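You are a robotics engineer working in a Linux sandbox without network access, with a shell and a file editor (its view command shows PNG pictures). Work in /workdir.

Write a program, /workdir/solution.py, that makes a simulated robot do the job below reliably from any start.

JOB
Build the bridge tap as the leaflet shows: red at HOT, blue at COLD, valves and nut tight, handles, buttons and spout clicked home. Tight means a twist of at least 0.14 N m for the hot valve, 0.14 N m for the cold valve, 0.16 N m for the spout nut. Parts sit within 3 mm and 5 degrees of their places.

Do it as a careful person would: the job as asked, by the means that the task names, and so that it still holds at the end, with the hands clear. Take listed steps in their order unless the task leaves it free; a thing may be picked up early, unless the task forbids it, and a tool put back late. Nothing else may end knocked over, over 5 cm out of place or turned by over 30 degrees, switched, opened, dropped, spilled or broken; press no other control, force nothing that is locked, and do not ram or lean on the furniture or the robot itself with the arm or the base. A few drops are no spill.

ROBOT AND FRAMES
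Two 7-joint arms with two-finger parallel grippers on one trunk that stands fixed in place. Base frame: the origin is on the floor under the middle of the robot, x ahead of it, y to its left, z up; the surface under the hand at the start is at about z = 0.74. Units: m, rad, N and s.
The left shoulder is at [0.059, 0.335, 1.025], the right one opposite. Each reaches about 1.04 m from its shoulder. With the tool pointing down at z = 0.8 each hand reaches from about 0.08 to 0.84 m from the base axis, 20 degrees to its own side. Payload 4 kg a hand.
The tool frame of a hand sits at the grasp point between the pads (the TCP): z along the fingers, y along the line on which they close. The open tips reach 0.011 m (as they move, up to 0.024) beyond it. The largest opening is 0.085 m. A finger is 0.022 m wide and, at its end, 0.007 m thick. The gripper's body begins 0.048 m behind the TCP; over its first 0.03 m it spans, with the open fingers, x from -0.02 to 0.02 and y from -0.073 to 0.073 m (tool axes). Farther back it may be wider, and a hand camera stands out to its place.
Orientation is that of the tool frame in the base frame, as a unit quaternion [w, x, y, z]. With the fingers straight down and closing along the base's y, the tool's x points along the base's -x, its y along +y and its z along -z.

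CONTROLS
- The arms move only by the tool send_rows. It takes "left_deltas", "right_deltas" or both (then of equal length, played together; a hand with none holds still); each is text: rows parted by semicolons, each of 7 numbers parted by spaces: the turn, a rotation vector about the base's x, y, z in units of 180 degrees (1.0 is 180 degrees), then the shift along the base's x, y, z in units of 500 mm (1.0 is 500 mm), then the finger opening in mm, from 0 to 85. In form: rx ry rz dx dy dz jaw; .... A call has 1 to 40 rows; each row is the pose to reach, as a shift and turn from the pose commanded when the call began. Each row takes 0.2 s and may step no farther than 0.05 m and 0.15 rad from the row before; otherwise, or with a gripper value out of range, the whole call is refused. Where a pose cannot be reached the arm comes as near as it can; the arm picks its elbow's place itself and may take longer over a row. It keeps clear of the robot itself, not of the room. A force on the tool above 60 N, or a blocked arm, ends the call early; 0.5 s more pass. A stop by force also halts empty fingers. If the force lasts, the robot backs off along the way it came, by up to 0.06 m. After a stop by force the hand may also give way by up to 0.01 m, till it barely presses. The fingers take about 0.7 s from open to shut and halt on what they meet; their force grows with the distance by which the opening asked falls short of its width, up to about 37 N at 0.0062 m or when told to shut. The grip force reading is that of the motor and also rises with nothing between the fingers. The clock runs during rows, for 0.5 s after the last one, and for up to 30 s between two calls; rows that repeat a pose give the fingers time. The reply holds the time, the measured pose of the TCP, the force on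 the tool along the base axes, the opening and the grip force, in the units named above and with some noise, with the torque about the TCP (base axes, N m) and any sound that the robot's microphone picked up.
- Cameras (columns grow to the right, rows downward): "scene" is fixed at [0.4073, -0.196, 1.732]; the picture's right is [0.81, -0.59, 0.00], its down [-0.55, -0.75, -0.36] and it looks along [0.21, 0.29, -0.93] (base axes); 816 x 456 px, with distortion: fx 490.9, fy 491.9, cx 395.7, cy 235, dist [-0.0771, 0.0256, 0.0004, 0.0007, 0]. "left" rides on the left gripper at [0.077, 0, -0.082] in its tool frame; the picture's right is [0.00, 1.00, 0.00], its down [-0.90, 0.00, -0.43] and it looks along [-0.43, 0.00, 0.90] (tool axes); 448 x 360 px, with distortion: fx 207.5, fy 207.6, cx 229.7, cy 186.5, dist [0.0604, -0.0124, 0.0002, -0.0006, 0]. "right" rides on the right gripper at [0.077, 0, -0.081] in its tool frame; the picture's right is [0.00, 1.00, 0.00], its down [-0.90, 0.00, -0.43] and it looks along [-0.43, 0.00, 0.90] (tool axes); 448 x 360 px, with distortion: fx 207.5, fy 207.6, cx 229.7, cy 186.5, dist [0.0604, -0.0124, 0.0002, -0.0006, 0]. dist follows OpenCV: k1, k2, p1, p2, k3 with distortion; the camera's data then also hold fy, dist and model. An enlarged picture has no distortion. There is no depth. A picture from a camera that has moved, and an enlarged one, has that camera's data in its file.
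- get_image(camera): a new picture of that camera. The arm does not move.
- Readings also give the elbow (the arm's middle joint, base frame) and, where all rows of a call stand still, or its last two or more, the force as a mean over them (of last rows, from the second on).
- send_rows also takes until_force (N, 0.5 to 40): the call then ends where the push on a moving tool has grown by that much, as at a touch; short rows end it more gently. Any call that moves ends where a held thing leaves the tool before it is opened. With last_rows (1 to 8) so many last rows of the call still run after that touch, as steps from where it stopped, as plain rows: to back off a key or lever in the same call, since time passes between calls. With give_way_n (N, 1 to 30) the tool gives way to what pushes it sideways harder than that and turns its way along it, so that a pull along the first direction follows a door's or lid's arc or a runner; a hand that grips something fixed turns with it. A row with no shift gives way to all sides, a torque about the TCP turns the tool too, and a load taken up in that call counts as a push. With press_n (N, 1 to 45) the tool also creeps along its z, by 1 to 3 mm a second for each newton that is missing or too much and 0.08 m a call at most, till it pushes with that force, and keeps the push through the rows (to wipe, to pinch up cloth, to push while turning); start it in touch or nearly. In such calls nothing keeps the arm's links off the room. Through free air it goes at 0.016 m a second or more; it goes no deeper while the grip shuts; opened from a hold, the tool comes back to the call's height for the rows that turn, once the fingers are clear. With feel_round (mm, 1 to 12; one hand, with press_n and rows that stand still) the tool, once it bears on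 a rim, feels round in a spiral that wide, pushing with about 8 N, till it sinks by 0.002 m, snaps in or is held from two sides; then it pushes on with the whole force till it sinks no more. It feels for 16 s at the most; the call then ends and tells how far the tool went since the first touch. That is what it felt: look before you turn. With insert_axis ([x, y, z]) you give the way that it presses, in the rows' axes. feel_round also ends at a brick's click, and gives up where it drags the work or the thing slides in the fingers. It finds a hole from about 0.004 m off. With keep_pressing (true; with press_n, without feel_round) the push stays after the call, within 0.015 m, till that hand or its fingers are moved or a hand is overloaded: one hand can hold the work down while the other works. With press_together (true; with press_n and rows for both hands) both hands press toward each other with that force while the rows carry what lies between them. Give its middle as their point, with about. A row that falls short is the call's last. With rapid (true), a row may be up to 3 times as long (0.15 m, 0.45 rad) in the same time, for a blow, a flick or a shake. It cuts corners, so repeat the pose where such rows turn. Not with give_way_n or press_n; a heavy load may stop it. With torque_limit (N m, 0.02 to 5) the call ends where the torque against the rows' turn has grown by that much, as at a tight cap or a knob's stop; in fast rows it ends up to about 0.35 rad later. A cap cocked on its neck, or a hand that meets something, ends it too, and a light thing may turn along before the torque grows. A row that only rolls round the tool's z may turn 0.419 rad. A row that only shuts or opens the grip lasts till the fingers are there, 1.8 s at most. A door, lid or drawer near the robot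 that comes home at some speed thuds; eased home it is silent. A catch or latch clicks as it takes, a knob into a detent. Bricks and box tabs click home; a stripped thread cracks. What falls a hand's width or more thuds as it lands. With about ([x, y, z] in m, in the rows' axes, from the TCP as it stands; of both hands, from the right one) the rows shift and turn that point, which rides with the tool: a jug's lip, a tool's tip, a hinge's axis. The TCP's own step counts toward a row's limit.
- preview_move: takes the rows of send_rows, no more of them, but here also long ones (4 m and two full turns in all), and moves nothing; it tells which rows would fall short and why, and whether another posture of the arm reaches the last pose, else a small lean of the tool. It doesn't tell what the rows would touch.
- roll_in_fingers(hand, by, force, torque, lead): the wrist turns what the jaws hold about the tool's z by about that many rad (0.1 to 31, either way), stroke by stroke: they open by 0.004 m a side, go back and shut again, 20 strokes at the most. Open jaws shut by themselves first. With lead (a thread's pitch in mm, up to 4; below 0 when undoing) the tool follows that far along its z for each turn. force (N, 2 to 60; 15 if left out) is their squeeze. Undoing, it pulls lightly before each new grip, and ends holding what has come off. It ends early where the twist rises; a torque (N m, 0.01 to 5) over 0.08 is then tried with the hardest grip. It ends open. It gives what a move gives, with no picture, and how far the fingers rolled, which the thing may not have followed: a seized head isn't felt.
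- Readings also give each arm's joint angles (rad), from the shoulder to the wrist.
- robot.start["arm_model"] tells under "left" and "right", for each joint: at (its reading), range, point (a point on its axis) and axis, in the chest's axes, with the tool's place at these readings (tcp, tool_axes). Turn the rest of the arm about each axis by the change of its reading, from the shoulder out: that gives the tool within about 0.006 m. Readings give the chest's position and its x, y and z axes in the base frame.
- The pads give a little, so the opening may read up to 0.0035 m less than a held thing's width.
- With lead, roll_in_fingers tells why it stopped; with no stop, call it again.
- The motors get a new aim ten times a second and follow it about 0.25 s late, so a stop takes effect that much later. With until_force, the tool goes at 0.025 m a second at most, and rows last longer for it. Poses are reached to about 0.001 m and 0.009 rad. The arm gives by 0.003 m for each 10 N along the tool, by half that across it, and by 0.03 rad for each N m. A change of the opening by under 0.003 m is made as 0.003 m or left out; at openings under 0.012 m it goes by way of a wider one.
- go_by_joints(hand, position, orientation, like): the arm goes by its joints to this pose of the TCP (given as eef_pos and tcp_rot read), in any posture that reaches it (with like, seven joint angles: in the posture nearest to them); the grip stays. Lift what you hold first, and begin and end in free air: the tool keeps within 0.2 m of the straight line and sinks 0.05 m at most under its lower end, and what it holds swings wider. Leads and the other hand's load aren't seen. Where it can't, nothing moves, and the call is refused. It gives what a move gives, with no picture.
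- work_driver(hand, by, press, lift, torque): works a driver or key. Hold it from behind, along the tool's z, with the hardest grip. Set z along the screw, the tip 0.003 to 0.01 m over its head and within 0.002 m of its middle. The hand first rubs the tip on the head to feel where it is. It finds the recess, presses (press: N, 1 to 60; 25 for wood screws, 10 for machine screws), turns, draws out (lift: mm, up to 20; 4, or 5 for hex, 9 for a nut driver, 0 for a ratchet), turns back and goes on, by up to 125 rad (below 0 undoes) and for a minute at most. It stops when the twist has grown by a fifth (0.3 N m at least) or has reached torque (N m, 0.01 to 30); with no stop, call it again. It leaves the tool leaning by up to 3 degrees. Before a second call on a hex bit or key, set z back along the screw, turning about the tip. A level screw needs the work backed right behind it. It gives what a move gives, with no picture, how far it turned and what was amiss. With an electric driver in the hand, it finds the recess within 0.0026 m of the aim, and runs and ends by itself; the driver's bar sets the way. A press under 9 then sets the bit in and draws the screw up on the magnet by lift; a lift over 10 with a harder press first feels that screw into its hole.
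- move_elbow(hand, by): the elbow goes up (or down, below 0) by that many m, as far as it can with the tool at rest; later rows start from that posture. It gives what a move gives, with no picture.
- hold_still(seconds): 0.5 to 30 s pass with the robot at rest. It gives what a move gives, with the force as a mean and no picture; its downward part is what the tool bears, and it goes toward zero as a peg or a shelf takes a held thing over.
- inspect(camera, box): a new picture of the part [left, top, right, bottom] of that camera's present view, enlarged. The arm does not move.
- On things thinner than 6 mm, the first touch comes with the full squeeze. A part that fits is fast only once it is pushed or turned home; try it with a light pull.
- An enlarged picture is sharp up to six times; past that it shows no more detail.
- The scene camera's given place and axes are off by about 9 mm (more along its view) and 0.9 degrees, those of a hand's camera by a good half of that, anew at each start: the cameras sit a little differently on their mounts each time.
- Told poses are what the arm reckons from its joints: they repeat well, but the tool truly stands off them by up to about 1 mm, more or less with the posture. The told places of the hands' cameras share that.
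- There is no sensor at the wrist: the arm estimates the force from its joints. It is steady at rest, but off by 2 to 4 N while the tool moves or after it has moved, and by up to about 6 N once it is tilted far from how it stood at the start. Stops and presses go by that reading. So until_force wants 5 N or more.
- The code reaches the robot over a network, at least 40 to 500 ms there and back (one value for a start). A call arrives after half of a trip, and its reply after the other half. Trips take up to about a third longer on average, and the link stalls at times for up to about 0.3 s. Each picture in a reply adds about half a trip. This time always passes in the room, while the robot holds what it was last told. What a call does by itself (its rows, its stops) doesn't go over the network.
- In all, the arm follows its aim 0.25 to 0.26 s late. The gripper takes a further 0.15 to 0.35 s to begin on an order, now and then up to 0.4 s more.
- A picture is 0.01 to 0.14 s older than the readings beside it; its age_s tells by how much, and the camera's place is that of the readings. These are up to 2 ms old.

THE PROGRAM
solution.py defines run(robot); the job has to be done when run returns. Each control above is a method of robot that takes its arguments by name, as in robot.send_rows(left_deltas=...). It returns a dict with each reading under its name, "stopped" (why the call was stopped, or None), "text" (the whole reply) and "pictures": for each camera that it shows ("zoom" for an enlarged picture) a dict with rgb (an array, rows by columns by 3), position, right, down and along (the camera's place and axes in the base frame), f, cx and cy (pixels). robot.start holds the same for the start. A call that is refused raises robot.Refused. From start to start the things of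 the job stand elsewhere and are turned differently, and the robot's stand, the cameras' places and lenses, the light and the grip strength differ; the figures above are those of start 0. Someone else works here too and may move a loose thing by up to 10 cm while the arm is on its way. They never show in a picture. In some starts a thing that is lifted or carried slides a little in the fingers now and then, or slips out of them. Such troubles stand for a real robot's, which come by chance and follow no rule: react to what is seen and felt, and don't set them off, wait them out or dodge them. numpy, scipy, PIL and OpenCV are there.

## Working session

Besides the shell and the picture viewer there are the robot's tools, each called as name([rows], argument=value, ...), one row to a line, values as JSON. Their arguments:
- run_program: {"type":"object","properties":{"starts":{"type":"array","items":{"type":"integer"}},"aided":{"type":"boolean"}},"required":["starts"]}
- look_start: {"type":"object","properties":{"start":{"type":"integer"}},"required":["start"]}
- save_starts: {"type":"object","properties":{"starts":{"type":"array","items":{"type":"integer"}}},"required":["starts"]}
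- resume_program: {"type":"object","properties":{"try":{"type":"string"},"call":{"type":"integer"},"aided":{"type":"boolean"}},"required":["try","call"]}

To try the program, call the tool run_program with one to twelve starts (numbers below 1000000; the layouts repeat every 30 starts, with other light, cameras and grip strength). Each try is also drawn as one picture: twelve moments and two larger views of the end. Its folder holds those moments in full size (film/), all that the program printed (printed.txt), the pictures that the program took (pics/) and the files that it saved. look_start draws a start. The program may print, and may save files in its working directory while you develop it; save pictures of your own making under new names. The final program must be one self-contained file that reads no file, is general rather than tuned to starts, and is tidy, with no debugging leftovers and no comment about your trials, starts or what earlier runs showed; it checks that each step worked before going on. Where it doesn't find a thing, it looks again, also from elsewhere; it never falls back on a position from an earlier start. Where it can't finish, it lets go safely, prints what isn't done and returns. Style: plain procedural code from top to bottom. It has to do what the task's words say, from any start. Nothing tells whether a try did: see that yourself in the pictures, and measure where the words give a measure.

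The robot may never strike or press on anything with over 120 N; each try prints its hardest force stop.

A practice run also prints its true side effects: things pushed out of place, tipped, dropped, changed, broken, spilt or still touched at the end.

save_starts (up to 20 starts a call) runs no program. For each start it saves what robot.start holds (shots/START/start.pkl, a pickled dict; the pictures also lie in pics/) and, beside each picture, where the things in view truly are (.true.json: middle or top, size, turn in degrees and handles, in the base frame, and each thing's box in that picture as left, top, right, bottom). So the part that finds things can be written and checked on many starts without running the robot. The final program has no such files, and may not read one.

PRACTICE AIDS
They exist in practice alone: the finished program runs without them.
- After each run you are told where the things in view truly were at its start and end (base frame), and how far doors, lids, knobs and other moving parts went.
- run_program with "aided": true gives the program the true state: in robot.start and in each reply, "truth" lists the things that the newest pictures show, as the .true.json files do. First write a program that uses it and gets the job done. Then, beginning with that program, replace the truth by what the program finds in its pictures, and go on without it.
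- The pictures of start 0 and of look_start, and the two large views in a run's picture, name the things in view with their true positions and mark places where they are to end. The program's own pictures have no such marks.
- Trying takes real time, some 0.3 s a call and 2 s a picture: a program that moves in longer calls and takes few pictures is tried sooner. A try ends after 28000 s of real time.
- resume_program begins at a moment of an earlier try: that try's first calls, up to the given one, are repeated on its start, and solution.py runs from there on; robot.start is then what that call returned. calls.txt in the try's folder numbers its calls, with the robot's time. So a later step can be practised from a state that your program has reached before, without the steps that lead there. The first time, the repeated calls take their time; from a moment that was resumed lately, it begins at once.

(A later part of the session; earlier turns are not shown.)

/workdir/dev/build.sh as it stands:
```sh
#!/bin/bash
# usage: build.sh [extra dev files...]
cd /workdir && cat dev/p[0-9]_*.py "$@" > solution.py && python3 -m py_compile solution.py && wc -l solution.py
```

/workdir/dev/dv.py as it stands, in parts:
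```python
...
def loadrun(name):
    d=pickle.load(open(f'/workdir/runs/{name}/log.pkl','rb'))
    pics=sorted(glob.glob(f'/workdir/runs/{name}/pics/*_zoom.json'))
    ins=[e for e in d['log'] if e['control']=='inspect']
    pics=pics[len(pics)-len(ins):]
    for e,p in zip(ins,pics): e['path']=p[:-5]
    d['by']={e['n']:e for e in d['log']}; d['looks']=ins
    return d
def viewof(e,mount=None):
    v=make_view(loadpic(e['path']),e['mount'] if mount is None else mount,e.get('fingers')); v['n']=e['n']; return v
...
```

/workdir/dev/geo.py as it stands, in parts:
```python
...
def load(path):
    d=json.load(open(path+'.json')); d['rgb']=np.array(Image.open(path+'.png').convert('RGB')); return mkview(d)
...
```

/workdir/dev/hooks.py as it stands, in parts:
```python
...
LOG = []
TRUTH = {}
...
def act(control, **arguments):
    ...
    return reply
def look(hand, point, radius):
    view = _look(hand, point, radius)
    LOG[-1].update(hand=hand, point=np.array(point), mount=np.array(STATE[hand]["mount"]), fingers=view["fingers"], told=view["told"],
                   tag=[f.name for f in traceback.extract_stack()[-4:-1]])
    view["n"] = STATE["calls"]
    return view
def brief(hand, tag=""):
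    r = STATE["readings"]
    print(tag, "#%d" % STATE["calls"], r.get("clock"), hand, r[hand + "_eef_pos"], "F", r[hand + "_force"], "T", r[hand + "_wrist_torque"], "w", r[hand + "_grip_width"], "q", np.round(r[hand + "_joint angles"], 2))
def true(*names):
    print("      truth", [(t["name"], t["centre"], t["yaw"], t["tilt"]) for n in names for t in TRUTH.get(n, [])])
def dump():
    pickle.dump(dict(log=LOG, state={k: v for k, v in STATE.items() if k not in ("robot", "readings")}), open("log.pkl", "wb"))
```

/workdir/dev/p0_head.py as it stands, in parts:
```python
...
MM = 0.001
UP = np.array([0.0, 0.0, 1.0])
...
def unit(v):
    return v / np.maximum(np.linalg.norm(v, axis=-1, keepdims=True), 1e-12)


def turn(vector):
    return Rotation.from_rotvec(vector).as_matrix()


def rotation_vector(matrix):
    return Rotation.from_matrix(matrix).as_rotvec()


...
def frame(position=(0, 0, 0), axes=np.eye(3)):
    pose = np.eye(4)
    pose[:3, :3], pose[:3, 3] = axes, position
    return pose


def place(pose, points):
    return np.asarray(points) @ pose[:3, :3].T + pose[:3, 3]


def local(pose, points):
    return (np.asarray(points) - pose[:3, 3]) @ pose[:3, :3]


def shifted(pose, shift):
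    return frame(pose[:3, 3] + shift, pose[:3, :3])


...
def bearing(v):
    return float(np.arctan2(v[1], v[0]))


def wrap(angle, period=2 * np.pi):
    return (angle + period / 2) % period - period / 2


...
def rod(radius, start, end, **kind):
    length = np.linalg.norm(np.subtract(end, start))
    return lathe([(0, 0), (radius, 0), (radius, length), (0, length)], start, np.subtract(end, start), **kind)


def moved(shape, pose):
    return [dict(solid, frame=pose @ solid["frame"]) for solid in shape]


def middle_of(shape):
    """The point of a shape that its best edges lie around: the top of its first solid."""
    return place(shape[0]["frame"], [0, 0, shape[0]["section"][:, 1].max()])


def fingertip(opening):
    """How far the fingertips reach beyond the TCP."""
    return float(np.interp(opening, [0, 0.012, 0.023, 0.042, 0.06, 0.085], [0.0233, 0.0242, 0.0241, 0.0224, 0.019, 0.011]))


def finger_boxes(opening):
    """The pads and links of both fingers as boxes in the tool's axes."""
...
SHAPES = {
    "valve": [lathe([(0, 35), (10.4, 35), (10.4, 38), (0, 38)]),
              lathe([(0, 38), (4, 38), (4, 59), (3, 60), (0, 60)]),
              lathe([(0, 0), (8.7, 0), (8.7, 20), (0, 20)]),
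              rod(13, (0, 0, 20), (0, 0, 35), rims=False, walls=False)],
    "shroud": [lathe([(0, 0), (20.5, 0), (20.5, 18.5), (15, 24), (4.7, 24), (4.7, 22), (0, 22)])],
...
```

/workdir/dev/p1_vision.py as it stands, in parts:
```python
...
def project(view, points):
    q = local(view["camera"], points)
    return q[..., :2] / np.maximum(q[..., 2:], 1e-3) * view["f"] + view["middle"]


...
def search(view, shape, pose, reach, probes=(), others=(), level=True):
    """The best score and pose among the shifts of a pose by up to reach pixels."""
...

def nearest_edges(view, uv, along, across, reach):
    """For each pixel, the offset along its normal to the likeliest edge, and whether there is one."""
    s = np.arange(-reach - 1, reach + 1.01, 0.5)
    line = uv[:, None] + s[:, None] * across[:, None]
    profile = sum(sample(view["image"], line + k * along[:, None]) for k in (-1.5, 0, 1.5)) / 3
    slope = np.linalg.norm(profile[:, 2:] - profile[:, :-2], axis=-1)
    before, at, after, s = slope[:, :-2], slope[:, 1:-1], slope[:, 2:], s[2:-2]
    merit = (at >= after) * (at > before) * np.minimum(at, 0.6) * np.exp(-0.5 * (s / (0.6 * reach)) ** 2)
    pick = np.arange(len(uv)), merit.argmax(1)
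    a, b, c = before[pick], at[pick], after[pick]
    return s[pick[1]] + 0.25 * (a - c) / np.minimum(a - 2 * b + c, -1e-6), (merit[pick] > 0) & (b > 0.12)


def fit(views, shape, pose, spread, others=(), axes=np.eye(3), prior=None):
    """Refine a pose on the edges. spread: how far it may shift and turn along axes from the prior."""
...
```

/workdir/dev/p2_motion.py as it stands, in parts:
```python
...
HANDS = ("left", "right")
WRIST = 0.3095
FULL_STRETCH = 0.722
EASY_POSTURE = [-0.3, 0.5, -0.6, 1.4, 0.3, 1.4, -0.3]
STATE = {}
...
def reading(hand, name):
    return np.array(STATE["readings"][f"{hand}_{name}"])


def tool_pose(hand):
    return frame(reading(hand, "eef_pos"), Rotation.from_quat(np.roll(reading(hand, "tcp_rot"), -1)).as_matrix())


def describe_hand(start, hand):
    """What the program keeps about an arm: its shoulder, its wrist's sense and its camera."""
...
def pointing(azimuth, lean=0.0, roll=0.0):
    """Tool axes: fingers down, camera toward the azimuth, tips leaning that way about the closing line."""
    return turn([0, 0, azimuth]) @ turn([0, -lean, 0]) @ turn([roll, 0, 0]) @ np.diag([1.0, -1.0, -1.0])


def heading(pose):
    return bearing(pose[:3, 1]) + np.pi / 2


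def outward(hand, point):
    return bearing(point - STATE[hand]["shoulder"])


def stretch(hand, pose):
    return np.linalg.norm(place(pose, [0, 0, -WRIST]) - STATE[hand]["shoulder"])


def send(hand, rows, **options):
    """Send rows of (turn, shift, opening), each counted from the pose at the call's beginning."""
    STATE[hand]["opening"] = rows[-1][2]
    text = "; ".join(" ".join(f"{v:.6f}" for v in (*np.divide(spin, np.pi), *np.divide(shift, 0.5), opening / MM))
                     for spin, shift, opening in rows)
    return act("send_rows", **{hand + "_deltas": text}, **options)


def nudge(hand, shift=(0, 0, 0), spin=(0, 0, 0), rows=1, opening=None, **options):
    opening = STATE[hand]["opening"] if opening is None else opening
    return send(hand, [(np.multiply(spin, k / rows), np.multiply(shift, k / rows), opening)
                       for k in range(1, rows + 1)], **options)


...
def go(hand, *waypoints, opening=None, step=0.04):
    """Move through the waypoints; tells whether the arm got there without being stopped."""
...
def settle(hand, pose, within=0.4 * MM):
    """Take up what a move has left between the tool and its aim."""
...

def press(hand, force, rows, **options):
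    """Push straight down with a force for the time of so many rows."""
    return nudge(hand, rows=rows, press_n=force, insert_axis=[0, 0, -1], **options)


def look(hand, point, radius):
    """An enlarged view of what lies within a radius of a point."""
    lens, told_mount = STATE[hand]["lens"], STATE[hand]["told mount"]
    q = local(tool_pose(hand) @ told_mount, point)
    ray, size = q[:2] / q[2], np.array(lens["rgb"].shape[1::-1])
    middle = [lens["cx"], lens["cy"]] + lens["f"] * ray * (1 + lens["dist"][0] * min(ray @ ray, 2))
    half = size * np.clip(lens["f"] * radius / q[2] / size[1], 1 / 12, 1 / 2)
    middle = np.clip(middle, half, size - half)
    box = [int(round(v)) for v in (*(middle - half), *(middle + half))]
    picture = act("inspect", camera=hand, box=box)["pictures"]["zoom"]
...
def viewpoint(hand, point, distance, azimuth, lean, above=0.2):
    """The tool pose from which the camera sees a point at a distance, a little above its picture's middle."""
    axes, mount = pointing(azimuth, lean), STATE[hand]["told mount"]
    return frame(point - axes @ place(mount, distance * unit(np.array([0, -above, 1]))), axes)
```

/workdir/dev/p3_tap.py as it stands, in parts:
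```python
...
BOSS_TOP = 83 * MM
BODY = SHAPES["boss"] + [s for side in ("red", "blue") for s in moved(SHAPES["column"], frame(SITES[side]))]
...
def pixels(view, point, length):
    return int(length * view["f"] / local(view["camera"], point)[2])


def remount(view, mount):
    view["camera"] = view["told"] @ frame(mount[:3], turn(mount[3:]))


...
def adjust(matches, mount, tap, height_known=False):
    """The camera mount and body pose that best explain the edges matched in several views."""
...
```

View /workdir/pics/a.png

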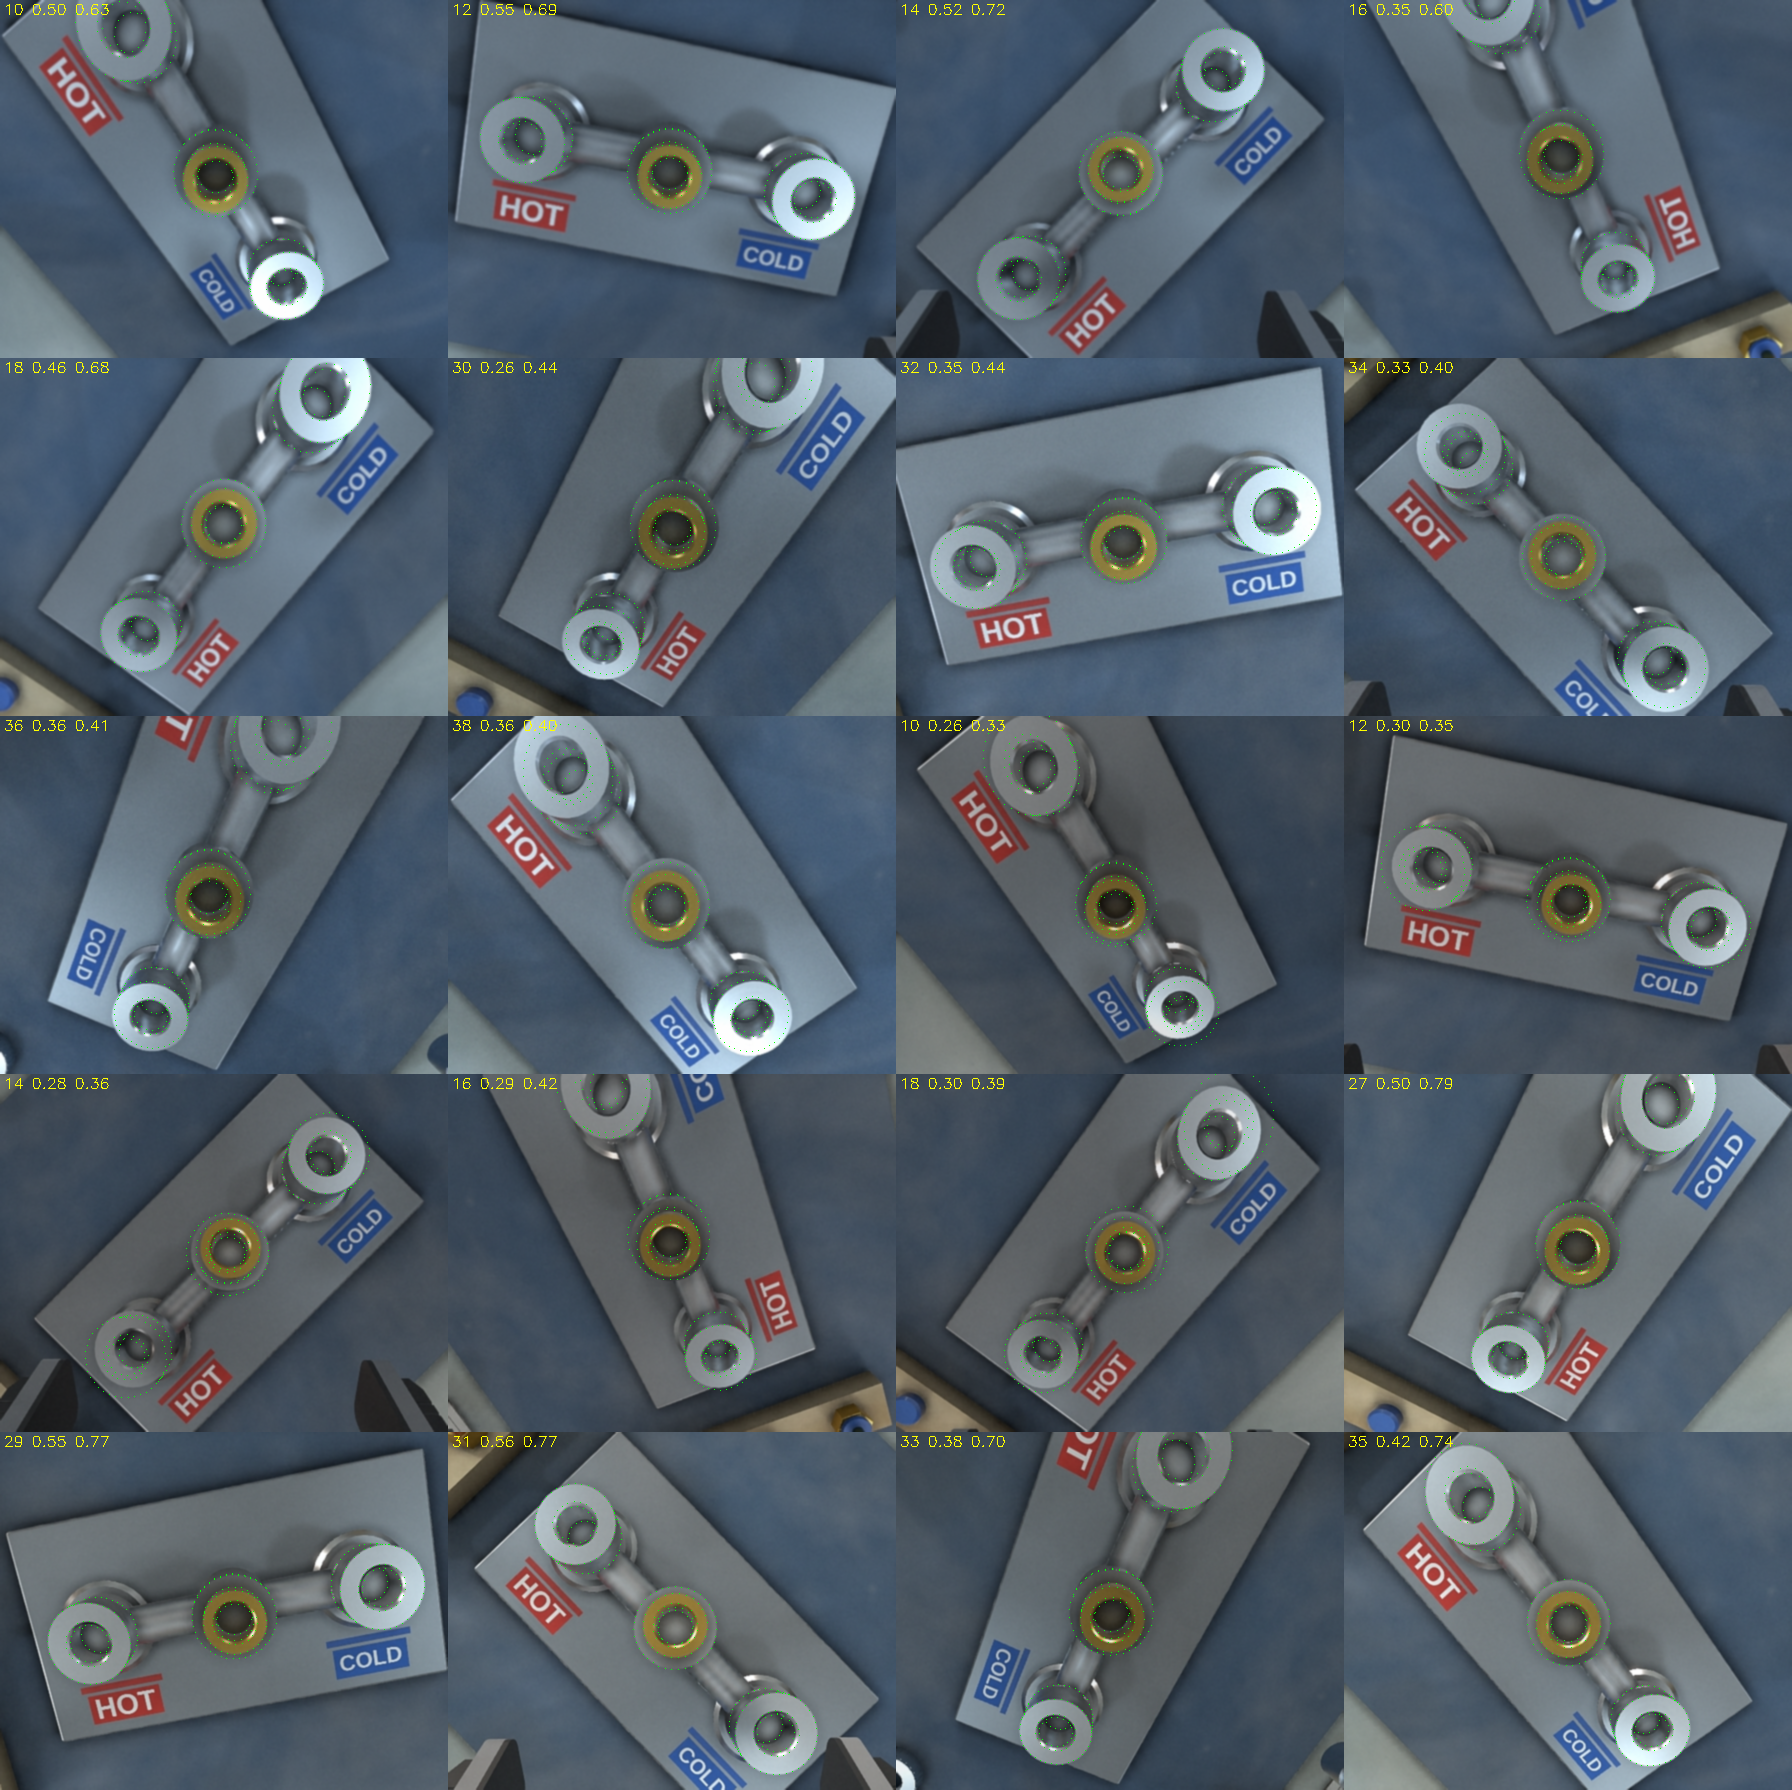

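```bash
cd /workdir
cat > dev/t2.py <<'EOF'
exec(open('/workdir/dev/dv.py').read())
ims=[]
for name in ('012_start21','012_start12','012_start2'):
  d=loadrun(name)
  for hand in HANDS:
    views=[viewof(e) for e in d['looks'] if 'calibrate' in e['tag'] and e['hand']==hand]
    mount=np.zeros(6); tap=frame([0.668,0.004,0.748]); t=time.time()
    for reach,heights in ((0.025,np.arange(-0.015,0.016,0.005)),(0.004,[0]),(0.002,[0])):
        matches=[];qs=[]; top=place(tap,[0,0,BOSS_TOP])
        for v in views:
            remount(v,mount)
            s,P=max((search(v,BODY,shifted(tap,h*UP),pixels(v,top,reach)) for h in heights),key=lambda f:f[0])
            P,q,m=fit([v],BODY,P,[0.005]*3+[0.02,0.02,0.05]); qs.append(q); matches+=m
        mount,tap=adjust(matches,mount,tap)
        res=[]
        for v,p,uv,ac in matches:
            remount(v,mount); P=fit([v],BODY,tap,[0.005,0.005,1e-5,1e-5,1e-5,1e-5])[0]; res.append((P[:2,3]-tap[:2,3])*1e3)
        print(name,hand,np.round(qs,2),(mount*1e3).round(2),tap[:3,3],round(time.time()-t,1))
    print('    res',np.round(res,2).tolist())
EOF
python3 dev/t2.py
```

```text
012_start21 left [0.63 0.69 0.72 0.5  0.69] [ 4.08  1.88 -1.38 -8.8   0.16 -0.76] [0.6661 0.0001 0.7519] 0.7
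012_start21 left [0.65 0.7  0.73 0.75 0.7 ] [ 4.12  1.68 -1.3  -9.65  0.23 -0.79] [0.666  0.0001 0.7515] 1.0
012_start21 left [0.65 0.7  0.72 0.74 0.71] [ 4.11  1.67 -1.29 -9.7   0.25 -0.81] [0.666  0.0001 0.7515] 1.3
    res [[-0.05, 0.01], [0.11, 0.01], [0.05, 0.06], [0.06, 0.01], [-0.1, -0.04]]
012_start21 right [0.77 0.74 0.76 0.71 0.78] [ 2.02 -3.62  8.15 -3.74  0.22 -5.07] [ 0.6664 -0.0017  0.7515] 0.7
012_start21 right [0.77 0.74 0.76 0.77 0.77] [ 2.06 -3.72  8.29 -4.    0.02 -5.35] [ 0.6664 -0.0017  0.7515] 1.0
012_start21 right [0.77 0.74 0.76 0.77 0.77] [ 2.06 -3.74  8.3  -4.07  0.01 -5.28] [ 0.6664 -0.0017  0.7515] 1.2
    res [[-0.06, 0.07], [0.01, -0.05], [-0.2, -0.0], [-0.04, -0.13], [0.26, 0.1]]
012_start12 left [0.48 0.78 0.77 0.74 0.75] [  1.78   2.39 -15.95   0.08   0.66  -4.04] [ 0.6654 -0.0007  0.7502] 0.7
012_start12 left [0.7  0.77 0.77 0.74 0.73] [  1.68   1.84 -16.19  -1.68   1.83  -6.46] [ 0.6655 -0.0009  0.7504] 0.9
012_start12 left [0.7  0.78 0.77 0.74 0.74] [  1.67   1.82 -16.17  -1.73   1.88  -6.42] [ 0.6655 -0.001   0.7504] 1.2
    res [[-0.11, -0.07], [0.09, 0.02], [0.13, 0.09], [-0.11, 0.08], [-0.01, -0.08]]
012_start12 right [0.79 0.77 0.77 0.67 0.66] [ 0.44 -2.45 -2.31  5.07 -5.5   3.79] [ 0.6644 -0.0008  0.7501] 0.7
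012_start12 right [0.79 0.76 0.77 0.75 0.78] [ 0.49 -2.4  -2.3   5.29 -5.62  3.24] [ 0.6644 -0.0009  0.7503] 1.0
012_start12 right [0.79 0.77 0.76 0.75 0.78] [ 0.5  -2.41 -2.28  5.27 -5.67  3.19] [ 0.6644 -0.0009  0.7503] 1.2
    res [[0.03, 0.01], [0.0, -0.09], [-0.01, 0.02], [0.03, 0.03], [-0.08, 0.06]]
012_start2 left [0.51 0.61 0.69 0.67 0.59] [ 2.53 -3.2  -1.24 -2.98  2.    1.  ] [ 0.665  -0.0001  0.7515] 0.7
012_start2 left [0.54 0.62 0.69 0.68 0.65] [ 2.65 -3.33 -1.17 -3.39  1.74 -0.54] [ 0.665  -0.0001  0.7518] 1.0
012_start2 left [0.54 0.62 0.69 0.68 0.66] [ 2.61 -3.39 -1.08 -3.53  1.94 -0.63] [ 0.665  -0.0001  0.7518] 1.2
    res [[-0.06, 0.15], [0.02, -0.01], [0.02, 0.02], [0.31, 0.06], [-0.26, -0.24]]
012_start2 right [0.69 0.67 0.72 0.71 0.6 ] [-4.45 -3.87  6.9   7.13  7.02  3.65] [0.6653 0.0016 0.7501] 0.7
012_start2 right [0.69 0.68 0.72 0.7  0.67] [-4.46 -3.69  6.89  7.92  7.22  3.16] [0.6653 0.0015 0.7503] 1.0
012_start2 right [0.7  0.67 0.72 0.71 0.67] [-4.46 -3.7   6.9   7.92  7.23  3.15] [0.6653 0.0015 0.7502] 1.3
    res [[-0.06, 0.05], [0.06, 0.14], [0.1, -0.16], [-0.18, 0.01], [0.13, -0.03]]
```

```bash
cd /workdir && cat > dev/p3_tap.py <<'EOF'


# ---------------------------------------------------------------- the tap's body and the cameras' mounts

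SITES = {"red": (0, 75 * MM, 0), "blue": (0, -75 * MM, 0), None: (0, 0, 0)}
BOSS_TOP = (0, 0, 83 * MM)
BODY = SHAPES["boss"] + [s for side in ("red", "blue") for s in moved(SHAPES["column"], frame(SITES[side]))]
LEVEL = [0.01, 0.01, 1e-5, 1e-5, 1e-5, 0.1]


def remount(view, mount):
    view["camera"] = view["told"] @ frame(mount[:3], turn(mount[3:]))


def adjust(matches, mount, tap, height_spread):
    """The camera mount and body pose that best explain the edges matched in several views."""
    def body(x):
        return frame(tap[:3, 3] + x[6:9], turn(x[9] * UP) @ tap[:3, :3])

    def misfit(x):
        errors = [x[:3] / 0.007, x[3:6] / 0.008, [x[8] / height_spread]]
        for view, points, uv, across in matches:
            remount(view, x[:6])
            errors.append(((project(view, place(body(x), points)) - uv) * across).sum(1) * 3 / np.sqrt(len(uv)))
        return np.concatenate(errors)

    x = least_squares(misfit, np.r_[mount, np.zeros(4)], x_scale=MM).x
    return x[:6], body(x)


def measure_body(hand):
    """Look at the bare body from around; gives the matched edges, the camera's mount and the body's pose."""
    tap, mount, views = STATE["tap"], STATE[hand]["mount"], []
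    top = place(tap, BOSS_TOP)
    ahead = outward(hand, top)
    sweep = np.sign(wrap(heading(tool_pose(hand)) - ahead)) or 1
    for twist, lean, distance, above in ((1.5, 0, 0.21, 0.3), (0.7, 0.2, 0.28, 0.1), (-0.1, 0.6, 0.21, 0.1),
                                         (-1.5, 0, 0.21, 0.3), (-0.4, 0.05, 0.2, 0.2)):
        go(hand, within_reach(hand, viewpoint(hand, top, distance, ahead + sweep * twist, lean, above)))
        views.append(look(hand, top, 0.09))
    for reach, heights in ((0.03, np.arange(-0.024, 0.025, 0.004)), (0.004, [0]), (0.002, [0])):
        matches = []
        for view in views:
            remount(view, mount)
            pose = best_of(view, BODY, [shifted(tap, height * UP) for height in heights], reach)[1]
            pose, quality, found = fit([view], BODY, pose, [0.005] * 3 + [0.02, 0.02, 0.05])
            matches += found if quality > 0.4 else []
        if len(matches) < 4:
            return None
        mount, tap = adjust(matches, mount, tap, 0.05)
    return matches, mount, tap


def calibrate():
    """Find how both hand cameras really sit, with the body as the gauge."""
    results = {}
    for hand in HANDS:
        use(hand)
        results[hand] = measure_body(hand)
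        if not results[hand]:
            return False
        _, STATE[hand]["mount"], STATE["tap"] = results[hand]
    height = np.mean([tap[2, 3] for _, _, tap in results.values()])
    for hand, (matches, mount, tap) in results.items():
        STATE[hand]["mount"], STATE["tap"] = adjust(matches, mount, shifted(tap, (height - tap[2, 3]) * UP), 1e-5)
    return True
EOF
cat >> dev/p2_motion.py <<'EOF'


def within_reach(hand, pose):
    """The pose, drawn toward the shoulder as far as the arm's length asks."""
    arm = place(pose, [0, 0, -WRIST]) - STATE[hand]["shoulder"]
    span = np.sqrt(max(FULL_STRETCH ** 2 - arm[2] ** 2, 0.01))
    return shifted(pose, -unit(arm * [1, 1, 0]) * max(0, np.hypot(*arm[:2]) - span))


def rest_pose(hand):
    shoulder = STATE[hand]["shoulder"]
    return frame(shoulder * [1, 1.25, 1] + [0.42, 0, -0.02], pointing(0, 0.3))


def park(hand):
    here, rest = tool_pose(hand), rest_pose(hand)
    if np.linalg.norm(here[:3, 3] - rest[:3, 3]) > 0.03:
        travel(hand, rest, step=0.048)


def use(hand):
    """Make room for one hand."""
    park(HANDS[hand == "left"])
EOF
python3 - <<'EOF'
s=open('/workdir/dev/p2_motion.py').read()
a=s.index('def press('); b=s.index('def look(')
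s=s[:a]+'''def press(hand, force, rows, **options):
    """Push straight down with a force until the hand sinks no more; gives the last reply."""
    heard = []
    for _ in range(4):
        before = reading(hand, "eef_pos")[2]
        reply = nudge(hand, rows=rows, press_n=min(force, 45), insert_axis=[0, 0, -1], **options)
        heard.append(reply.get("heard"))
        if reply["stopped"] or before - reading(hand, "eef_pos")[2] < 0.4 * MM or reading(hand, "force")[2] > 0.8 * force:
            break
        rows = 5
    return any(heard)


'''+s[b:]
open('/workdir/dev/p2_motion.py','w').write(s)
s=open('/workdir/dev/p1_vision.py').read()
a=s.index('def nearest_edges')
s=s[:a]+'''def best_of(view, shape, poses, reach, **options):
    """The best score and pose among the shifts of several poses by up to reach metres."""
    depth = local(view["camera"], place(poses[0], middle_of(shape)))[2]
    pixels = min(int(2 + reach * view["f"] / max(depth, 0.05)), 200)
    return max((search(view, shape, pose, pixels, **options) for pose in poses), key=lambda found: found[0])


'''+s[a:]
open('/workdir/dev/p1_vision.py','w').write(s)
EOF
cat > dev/p4_plan.py <<'EOF'


# ---------------------------------------------------------------- the parts, and room for the hands

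def in_metres(**sizes):
    return {name: np.multiply(size, MM) for name, size in sizes.items()}


# Heights above a part's own foot: height; floor, the lowest that the fingertips may go; the pads' hold is
# bite above that. Heights of its foot above the body's: stored; entry, where it first meets the tap;
# rest, where it comes to lie; seat, where it is home.
KINDS = {
    "valve": in_metres(radius=13.5, height=60, width=(21, 29), floor=24, bite=5, stored=2, entry=62, rest=49, seat=42),
    "shroud": in_metres(radius=20.5, height=24, width=(38, 43), floor=5, bite=7, stored=0, entry=102, rest=62, seat=62),
    "ring": in_metres(radius=21, height=8, width=(38, 44), floor=1.8, bite=3, stored=0, entry=83, rest=66, seat=66),
    "nut": in_metres(radius=20.5, height=16, width=(38, 43), floor=4, bite=6, stored=0, entry=83, rest=79, seat=74),
    "handle": in_metres(radius=29, height=26, width=(21, 26), floor=17.5, bite=4, stored=0, entry=102, rest=89, seat=89),
    "button": in_metres(radius=11, height=16, width=(19, 24), floor=7.8, bite=4, stored=16, entry=115, rest=110, seat=109),
    "spout": in_metres(radius=12.5, height=157, width=(15, 22), floor=135, bite=13, stored=0, entry=90, rest=61, seat=59),
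}
LEAFLET = [("valve", "red"), ("valve", "blue"), ("shroud", "blue"), ("shroud", "red"), ("ring", None), ("nut", None),
           ("handle", "blue"), ("handle", "red"), ("button", "blue"), ("button", "red"), ("spout", None)]
HAND_BOXES = [np.array([[-0.02, -0.073, -0.078], [0.02, 0.073, -0.048]]),
              np.array([[-0.042, -0.045, -0.16], [0.042, 0.045, -0.078]]),
              np.array([[0.04, -0.03, -0.125], [0.105, 0.03, -0.066]])]
LATTICE = np.array(np.meshgrid(*[[0, 0.5, 1]] * 3)).reshape(3, -1).T


def on_tap(part, height):
    return STATE["tap"] @ frame(np.add(SITES[part["side"]], KINDS[part["kind"]][height] * UP))


def built_at(side):
    """The shapes and poses of what stands at one of the tap's three sites so far."""
    base = SHAPES["column" if side else "boss"], STATE["tap"] @ frame(SITES[side])
    return [base] + [(SHAPES[p["kind"]], on_tap(p, "seat")) for p in STATE["parts"] if p["fitted"] and p["side"] == side]


def obstacles(but=None):
    """What is in the way, as rounded upright boxes: (pose, half sizes, rounding, top)."""
    tap = STATE["tap"]
    boxes = [(tap, (0.065, 0.12), 0, tap[2, 3] + 0.012), (tap, (0, 0.075), 0.021, tap[2, 3] + 0.066),
             (tap, (0, 0), 0.015, tap[2, 3] + BOSS_TOP[2])] + STATE["fixtures"]
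    for part in STATE["parts"]:
        pose, kind = on_tap(part, "seat") if part["fitted"] else part["pose"], KINDS[part["kind"]]
        if pose is not None and part is not but:
            half = (0.055 if part["kind"] == "spout" else 0, 0)
            middle = frame(place(pose, [half[0], 0, 0]), turn(bearing(pose[:3, 0]) * UP))
            boxes.append((middle, half, kind["radius"], pose[2, 3] + kind["height"]))
    return boxes


def beside(box, points):
    pose, half, rounding, _ = box
    return np.linalg.norm(np.maximum(np.abs(local(pose, points)[:, :2]) - half, 0), axis=1) - rounding


def clearance(pose, opening, boxes):
    """The smallest gap between the hand at a pose and the boxes."""
    points = place(pose, np.vstack([low + LATTICE * (high - low) for low, high in finger_boxes(opening) + HAND_BOXES]))
    return min(np.maximum(beside(box, points), points[:, 2] - box[3]).min() for box in boxes)


def travel(hand, pose, opening=None, step=0.04, load=None):
    """Go up, across above whatever stands on the way, and down to a pose."""
    start, hanging = tool_pose(hand), 0.03
    if load:
        hanging = max(hanging, start[2, 3] - (start @ load["held"])[2, 3])
    way = np.linspace(start[:3, 3], pose[:3, 3], 25)
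    height = -np.inf
    for box in obstacles(load):
        gap = beside(box, way).min()
        if gap < 0.125:
            height = max(height, box[3] + (hanging + 0.012 if gap < 0.06 else -0.04))
    raised = [within_reach(hand, shifted(p, (height - p[2, 3]) * UP)) for p in (start, pose) if p[2, 3] < height - 0.002]
    return go(hand, *raised, pose, opening=opening, step=step)


def grasp_pose(kind, pose, azimuth, lean):
    """The tool's pose for holding an upright part."""
    sizes, axes = KINDS[kind], pointing(azimuth, lean)
    hold = sizes["floor"] + sizes["bite"] * np.cos(lean) + 0.011 * abs(np.sin(lean))
    return frame(pose[:3, 3] + hold * UP - axes[:, 2] * (fingertip(sizes["width"].mean()) - sizes["bite"]), axes)


def strain(hand, pose):
    """How awkward a pose is for an arm, with room to lift from it; infinite where it is out of reach."""
    twist = abs(wrap(heading(pose) - outward(hand, pose[:3, 3])))
    span = stretch(hand, pose)
    return np.inf if span > FULL_STRETCH or twist > 2.2 else 0.1 * twist + 2 * max(span - 0.68, 0)


def best_delivery(hand, part, held):
    """The least strain and the turn of the part about its axis with which the hand can set it in."""
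    target = shifted(on_tap(part, "entry"), 0.012 * UP)
    turns = {"handle": np.arange(4) * np.pi / 2, "spout": [np.pi]}.get(part["kind"], np.arange(24) * np.pi / 12)
    to_tool = np.linalg.inv(held)
    return min((strain(hand, target @ frame(axes=turn(angle * UP)) @ to_tool), angle) for angle in turns)


def plan_grasp(part, hands=HANDS):
    """The hand, azimuth and lean that best take an upright part and bring it to its place."""
    kind, pose, boxes = part["kind"], part["pose"], obstacles(part)
    opening, plans = KINDS[kind]["width"][1] + 0.012, []
    for hand in hands:
        for lean in np.arange(0, 0.61, 0.06):
            for twist in np.arange(-2.1, 2.11, 0.3):
                azimuth = outward(hand, pose[:3, 3]) + twist
                grasp = grasp_pose(kind, pose, azimuth, lean)
                cost = strain(hand, shifted(grasp, 0.035 * UP)) + 3 * lean
                if cost < min(plans, default=[np.inf])[0]:
                    cost += best_delivery(hand, part, np.linalg.inv(grasp) @ pose)[0]
                    cost += 200 * max(0.006 - clearance(grasp, opening, boxes), 0)
                    plans.append((cost, hand, azimuth, lean))
    best = min(plans, default=[np.inf])
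    return best[1:] if np.isfinite(best[0]) else None
EOF
cat > dev/p6_steps.py <<'EOF'


# ---------------------------------------------------------------- taking and setting in

STROKE = 4 * np.pi / 3
PITCH = 1.5 * MM
GUIDE = {"valve": 0, "shroud": 1, "ring": 0, "nut": 0, "handle": 1, "button": 3, "spout": 2}


def holding(hand, kind):
    low, high = KINDS[kind]["width"]
    return low < reading(hand, "grip_width") < high


def close_look(hand, part):
    """Measure a standing part from near by; tells whether it is there."""
    shape, pose = SHAPES[part["kind"]], part["pose"]
    view = look(hand, place(pose, middle_of(shape)), KINDS[part["kind"]]["radius"] + 0.022)
    others = STATE["holders"]
    turns = np.arange(-0.3, 0.31, 0.1) if part["kind"] == "handle" else [0]
    score, pose = best_of(view, shape, [pose @ frame(axes=turn(a * UP)) for a in turns], 0.015, others=others)
    pose, quality, _ = fit([view], shape, pose, LEVEL, others)
    report("close", view, part, pose, score, quality)
    if quality > 0.4:
        part["pose"] = pose
    return quality > 0.4


def take(part):
    """Pick up an upright part; gives the hand that holds it."""
    kind = part["kind"]
    hand, azimuth, lean = plan_grasp(part)
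    print("plan", kind, part["side"], hand, round(azimuth, 2), round(lean, 2))
    opening = KINDS[kind]["width"][1] + 0.012
    use(hand)
    above = KINDS[kind]["height"] - KINDS[kind]["floor"] + 0.02
    travel(hand, within_reach(hand, shifted(grasp_pose(kind, part["pose"], azimuth, lean), above * UP)), opening)
    if not close_look(hand, part):
        return None
    grasp = grasp_pose(kind, part["pose"], azimuth, lean)
    go(hand, within_reach(hand, shifted(grasp, (above - 0.012) * UP)), grasp, step=0.02)
    settle(hand, grasp)
    nudge(hand, opening=0)
    part["held"] = np.linalg.inv(tool_pose(hand)) @ part["pose"]
    part["held"][1, 3] = 0
    brief(hand, "grip")
    nudge(hand, 0.035 * UP, rows=3)
    return hand if holding(hand, kind) else None


def sight_site(hand, part):
    """Measure where the part's site on the tap stands, as this hand sees it."""
    built = built_at(part["side"])
    shape, pose = built[GUIDE[part["kind"]]]
    others = [item for item in built if item[0] is not shape]
    view = look(hand, on_tap(part, "entry")[:3, 3], 0.04)
    others.append((SHAPES[part["kind"]], view["fingers"][0] @ part["held"]))
    score, found = best_of(view, shape, [pose], 0.012, others=others)
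    found, quality, _ = fit([view], shape, found, LEVEL, others)
    report("site", view, None, found, score, quality)
    if quality > 0.4:
        STATE["tap"] = shifted(STATE["tap"], found[:3, 3] - pose[:3, 3])
    return quality > 0.4


def sight_held(hand, part):
    """Measure how the part sits in the fingers."""
    shape = SHAPES[part["kind"]]
    view = look(hand, place(tool_pose(hand) @ part["held"], KINDS[part["kind"]]["height"] / 2 * UP), 0.034)
    tool = view["fingers"][0]
    score, pose = best_of(view, shape, [tool @ part["held"]], 0.008, level=False)
    pose, quality, _ = fit([view], shape, pose, [0.002, 0.002, 0.002, 0.1, 0.1, 0.1], prior=tool @ part["held"])
    held = np.linalg.inv(tool) @ pose
    report("held", view, part, pose, score, quality, (held[:3, 3] - part["held"][:3, 3]) / MM, np.degrees(rotation_vector(held[:3, :3] @ part["held"][:3, :3].T)))
    if quality > 0.4:
        part["held"] = held
    return quality > 0.4


def hover_pose(part, angle):
    target = shifted(on_tap(part, "entry"), 0.005 * UP) @ frame(axes=turn(angle * UP))
    return target @ np.linalg.inv(part["held"])


def foot_height(hand, part):
    return (tool_pose(hand) @ part["held"])[2, 3] - STATE["tap"][2, 3]


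def set_in(hand, part):
    """Carry the held part to its site and lower it until it rests."""
    kind = KINDS[part["kind"]]
    angle = best_delivery(hand, part, part["held"])[1]
    hover = hover_pose(part, angle)
    back = turn(heading(hover) * UP) @ [-0.045, 0, 0.02]
    travel(hand, within_reach(hand, shifted(hover, back)), step=0.035, load=part)
    if not holding(hand, part["kind"]) or not sight_site(hand, part):
        return False
    go(hand, shifted(hover_pose(part, angle), 0.006 * UP), hover_pose(part, angle), step=0.025)
    if not holding(hand, part["kind"]) or not sight_held(hand, part):
        return False
    settle(hand, hover_pose(part, angle))
    brief(hand, "hover"); true(NAME(part), "tap body")
    depth = kind["entry"] + 0.005 - kind["rest"]
    press(hand, 8, int(5 + depth / 0.003))
    brief(hand, "pressed %.1f" % (foot_height(hand, part) / MM)); true(NAME(part), "tap body")
    if foot_height(hand, part) > kind["rest"] + 0.003:
        nudge(hand, rows=5, press_n=10, insert_axis=[0, 0, -1], feel_round=3)
        press(hand, 8, int(5 + depth / 0.003))
        brief(hand, "felt %.1f" % (foot_height(hand, part) / MM)); true(NAME(part), "tap body")
    return foot_height(hand, part) < kind["rest"] + 0.003


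def unload(hand):
    """Take back the push that a press has left in the arm."""
    for _ in range(3):
        force = reading(hand, "force")[2]
        if force < 4:
            return
        nudge(hand, min(force - 2, 40) * 0.0005 * UP)


def let_go(hand, part, rise=0.03):
    unload(hand)
    opening = KINDS[part["kind"]]["width"][1] + 0.01
    send(hand, [((0, 0, 0), (0, 0, 0), opening), ((0, 0, 0), rise / 2 * UP, opening), ((0, 0, 0), rise * UP, opening)])


def screw_home(part, hand):
    """Turn a part that rests on its thread clockwise, stroke by stroke, until it is tight."""
    kind = KINDS[part["kind"]]
    opening, sunk = kind["width"][1] + 0.008, 0.0
    pose = on_tap(part, "rest")
    azimuth = outward(hand, pose[:3, 3]) + STROKE / 2
    for stroke in range(12):
        grip = grasp_pose(part["kind"], shifted(pose, -sunk * UP), azimuth, 0)
        here = tool_pose(hand)
        back = wrap(azimuth - heading(here) - 2.5) + 2.5
        rows = int(2 + abs(back) / 0.4)
        shift = grip[:3, 3] - here[:3, 3]
        send(hand, [((0, 0, 0), (0, 0, 0), opening)] + [(back * t * UP, shift * t, opening) for t in np.arange(1, rows + 1) / rows])
        settle(hand, grip, 0.6 * MM)
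        free = reading(hand, "wrist_torque")[2]
        sink = min(PITCH * STROKE / (2 * np.pi), kind["rest"] - kind["seat"] - sunk)
        rows = [((0, 0, 0), (0, 0, 0), 0)] + [(-STROKE * t * UP, -(sink + (stroke == 0) * 0.002) * t * UP, 0) for t in np.arange(1, 12) / 11]
        reply = send(hand, rows, torque_limit=0.45)
        sunk += sink
        brief(hand, "stroke %d" % stroke); true(NAME(part), "tap body")
        if reply["stopped"]:
            for _ in range(6):
                nudge(hand, spin=-0.025 * UP)
                print("    torque", reading(hand, "wrist_torque")[2], free, round(heading(tool_pose(hand)), 3))
                if reading(hand, "wrist_torque")[2] - free > 0.45:
                    true(NAME(part), "tap body")
                    nudge(hand, spin=0.02 * UP)
                    return True
    return False


def nearest_hand(point):
    return min(HANDS, key=lambda hand: np.linalg.norm(point - STATE[hand]["shoulder"]) - 0.02 * (hand == STATE.get("busy")))
EOF
cat >> dev/hooks.py <<'EOF'
def NAME(part):
    k, s = part["kind"], part["side"]
    return {"shroud": "valve shroud", "ring": "bearing ring", "nut": "spout nut", "spout": "swivel spout"}.get(k) or {"red": "hot ", "blue": "cold "}[s] + k
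def report(tag, view, part, pose, score, quality, *more):
    LOG[view["n"] - 1].update(found=pose, kind=part and part["kind"], what=tag)
    tilt = np.degrees(rotation_vector(pose[:3, :3]))
    print("  ", tag, "#%d" % view["n"], "score %.2f quality %.2f" % (score, quality), pose[:3, 3], "tilt", np.degrees(pose[:2, 2]).round(1), "yaw %.1f" % np.degrees(bearing(pose[:3, 0])), *[np.round(m, 1) for m in more])
    if part: true(NAME(part))
EOF
cat > dev/x2.py <<'EOF'
def begin(robot):
    STATE.clear()
    STATE.update(robot=robot, readings=dict(robot.start))
    for hand in HANDS:
        STATE[hand] = describe_hand(robot.start, hand)
    STATE["parts"] = [dict(kind=k, side=s, pose=None, fitted=False) for k, s in LEAFLET]
    STATE["tap"] = frame([0.668, 0.004, 0.748])
    STATE["fixtures"] = [(frame([0.68, 0.18, 0]), (0.11, 0.02), 0, 0.773)]
    STATE["holders"] = []
def truth_survey():
    z = STATE["tap"][2, 3]
    where = {("valve", "red"): (0.66, 0.18, 0), ("valve", "blue"): (0.595, 0.18, 0), ("shroud", "red"): (0.675, 0.27, 0), ("shroud", "blue"): (0.595, 0.27, 0),
             ("ring", None): (0.755, 0.27, 0), ("nut", None): (0.57, -0.185, 0), ("handle", "red"): (0.595, -0.28, 0), ("handle", "blue"): (0.695, -0.28, 0.35),
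             ("button", "red"): (0.765, 0.18, 0), ("button", "blue"): (0.715, 0.18, 0), ("spout", None): (0.82, -0.129, np.pi / 2)}
    for p in STATE["parts"]:
        x, y, a = where[p["kind"], p["side"]]
        p["pose"] = frame([x, y, z + KINDS[p["kind"]]["stored"]], turn(a * UP))
        if p["kind"] in ("valve", "button"):
            STATE["holders"].append(([rod(30, (0, 0, 0), (0, 0, 22))], frame([x, y, z])))
def truth_update(part):
    t = min(TRUTH[NAME(part)], key=lambda t: np.linalg.norm(np.array(t["centre"]) - part["pose"][:3, 3]))
    print("  TRUE", t)
    if t["tilt"] < 10 and part["kind"] != "spout":
        part["pose"] = frame([*t["centre"][:2], t["foot_top_z"][0]], turn(np.radians(t["yaw"]) * UP))
        return True
def run(robot):
    try:
        begin(robot)
        for hand in HANDS:
            pose = rest_pose(hand)
            act("go_by_joints", hand=hand, position=list(pose[:3, 3]), orientation=list(np.roll(Rotation.from_matrix(pose[:3, :3]).as_quat(), 1)), like=EASY_POSTURE)
        print(calibrate(), [STATE[h]["mount"] * 1e3 for h in HANDS], STATE["tap"][:3, 3])
        truth_survey()
        for part in STATE["parts"][:-1]:
            ok = False
            for attempt in range(3):
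                hand = take(part)
                if hand and set_in(hand, part):
                    ok = True
                    break
                print("FAILED", part["kind"], part["side"], hand)
                if hand and holding(hand, part["kind"]):
                    nudge(hand, 0.03 * UP, rows=2)
                    if set_in(hand, part):
                        ok = True
                        break
                    return
                act("get_image", camera="scene")
                if not truth_update(part):
                    return
            if not ok:
                return
            if part["kind"] in ("valve", "nut"):
                STATE["busy"] = hand
                own = nearest_hand(on_tap(part, "rest")[:3, 3])
                if own != hand or tool_pose(hand)[2, 2] > -0.9995:
                    let_go(hand, part, 0.045)
                    part["fitted"] = True
                    use(own)
                    grip = grasp_pose(part["kind"], on_tap(part, "rest"), outward(own, on_tap(part, "rest")[:3, 3]), 0)
                    travel(own, shifted(grip, 0.045 * UP), 0.05)
                    shape, pose = SHAPES[part["kind"]], on_tap(part, "rest")
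                    view = look(own, place(pose, middle_of(shape)), 0.035)
                    others = built_at(part["side"])[:-1]
                    score, found = best_of(view, shape, [pose], 0.008, others=others)
                    found, quality, _ = fit([view], shape, found, LEVEL, others)
                    report("resting", view, part, found, score, quality)
                    STATE["tap"] = shifted(STATE["tap"], found[:3, 3] - pose[:3, 3])
                    go(own, grasp_pose(part["kind"], on_tap(part, "rest"), outward(own, pose[:3, 3]), 0), step=0.02)
                else:
                    unload(hand)
                hand = own
                print("screwed", screw_home(part, hand))
            if part["kind"] in ("handle", "button"):
                for f in (15, 25, 35, 45):
                    heard = press(hand, f, 6)
                    brief(hand, "push %d %.1f" % (f, foot_height(hand, part) / MM)); true(NAME(part), "tap body")
                    if heard:
                        break
            let_go(hand, part, 0.045)
            part["fitted"] = True
            view = look(hand, on_tap(part, "seat")[:3, 3] + 0.01 * UP, 0.04)
            report("after", view, part, on_tap(part, "seat"), 0, 0)
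        for hand in HANDS:
            park(hand)
    finally:
        dump()
EOF
dev/build.sh dev/hooks.py dev/x2.py
```

```text
979 solution.py
```

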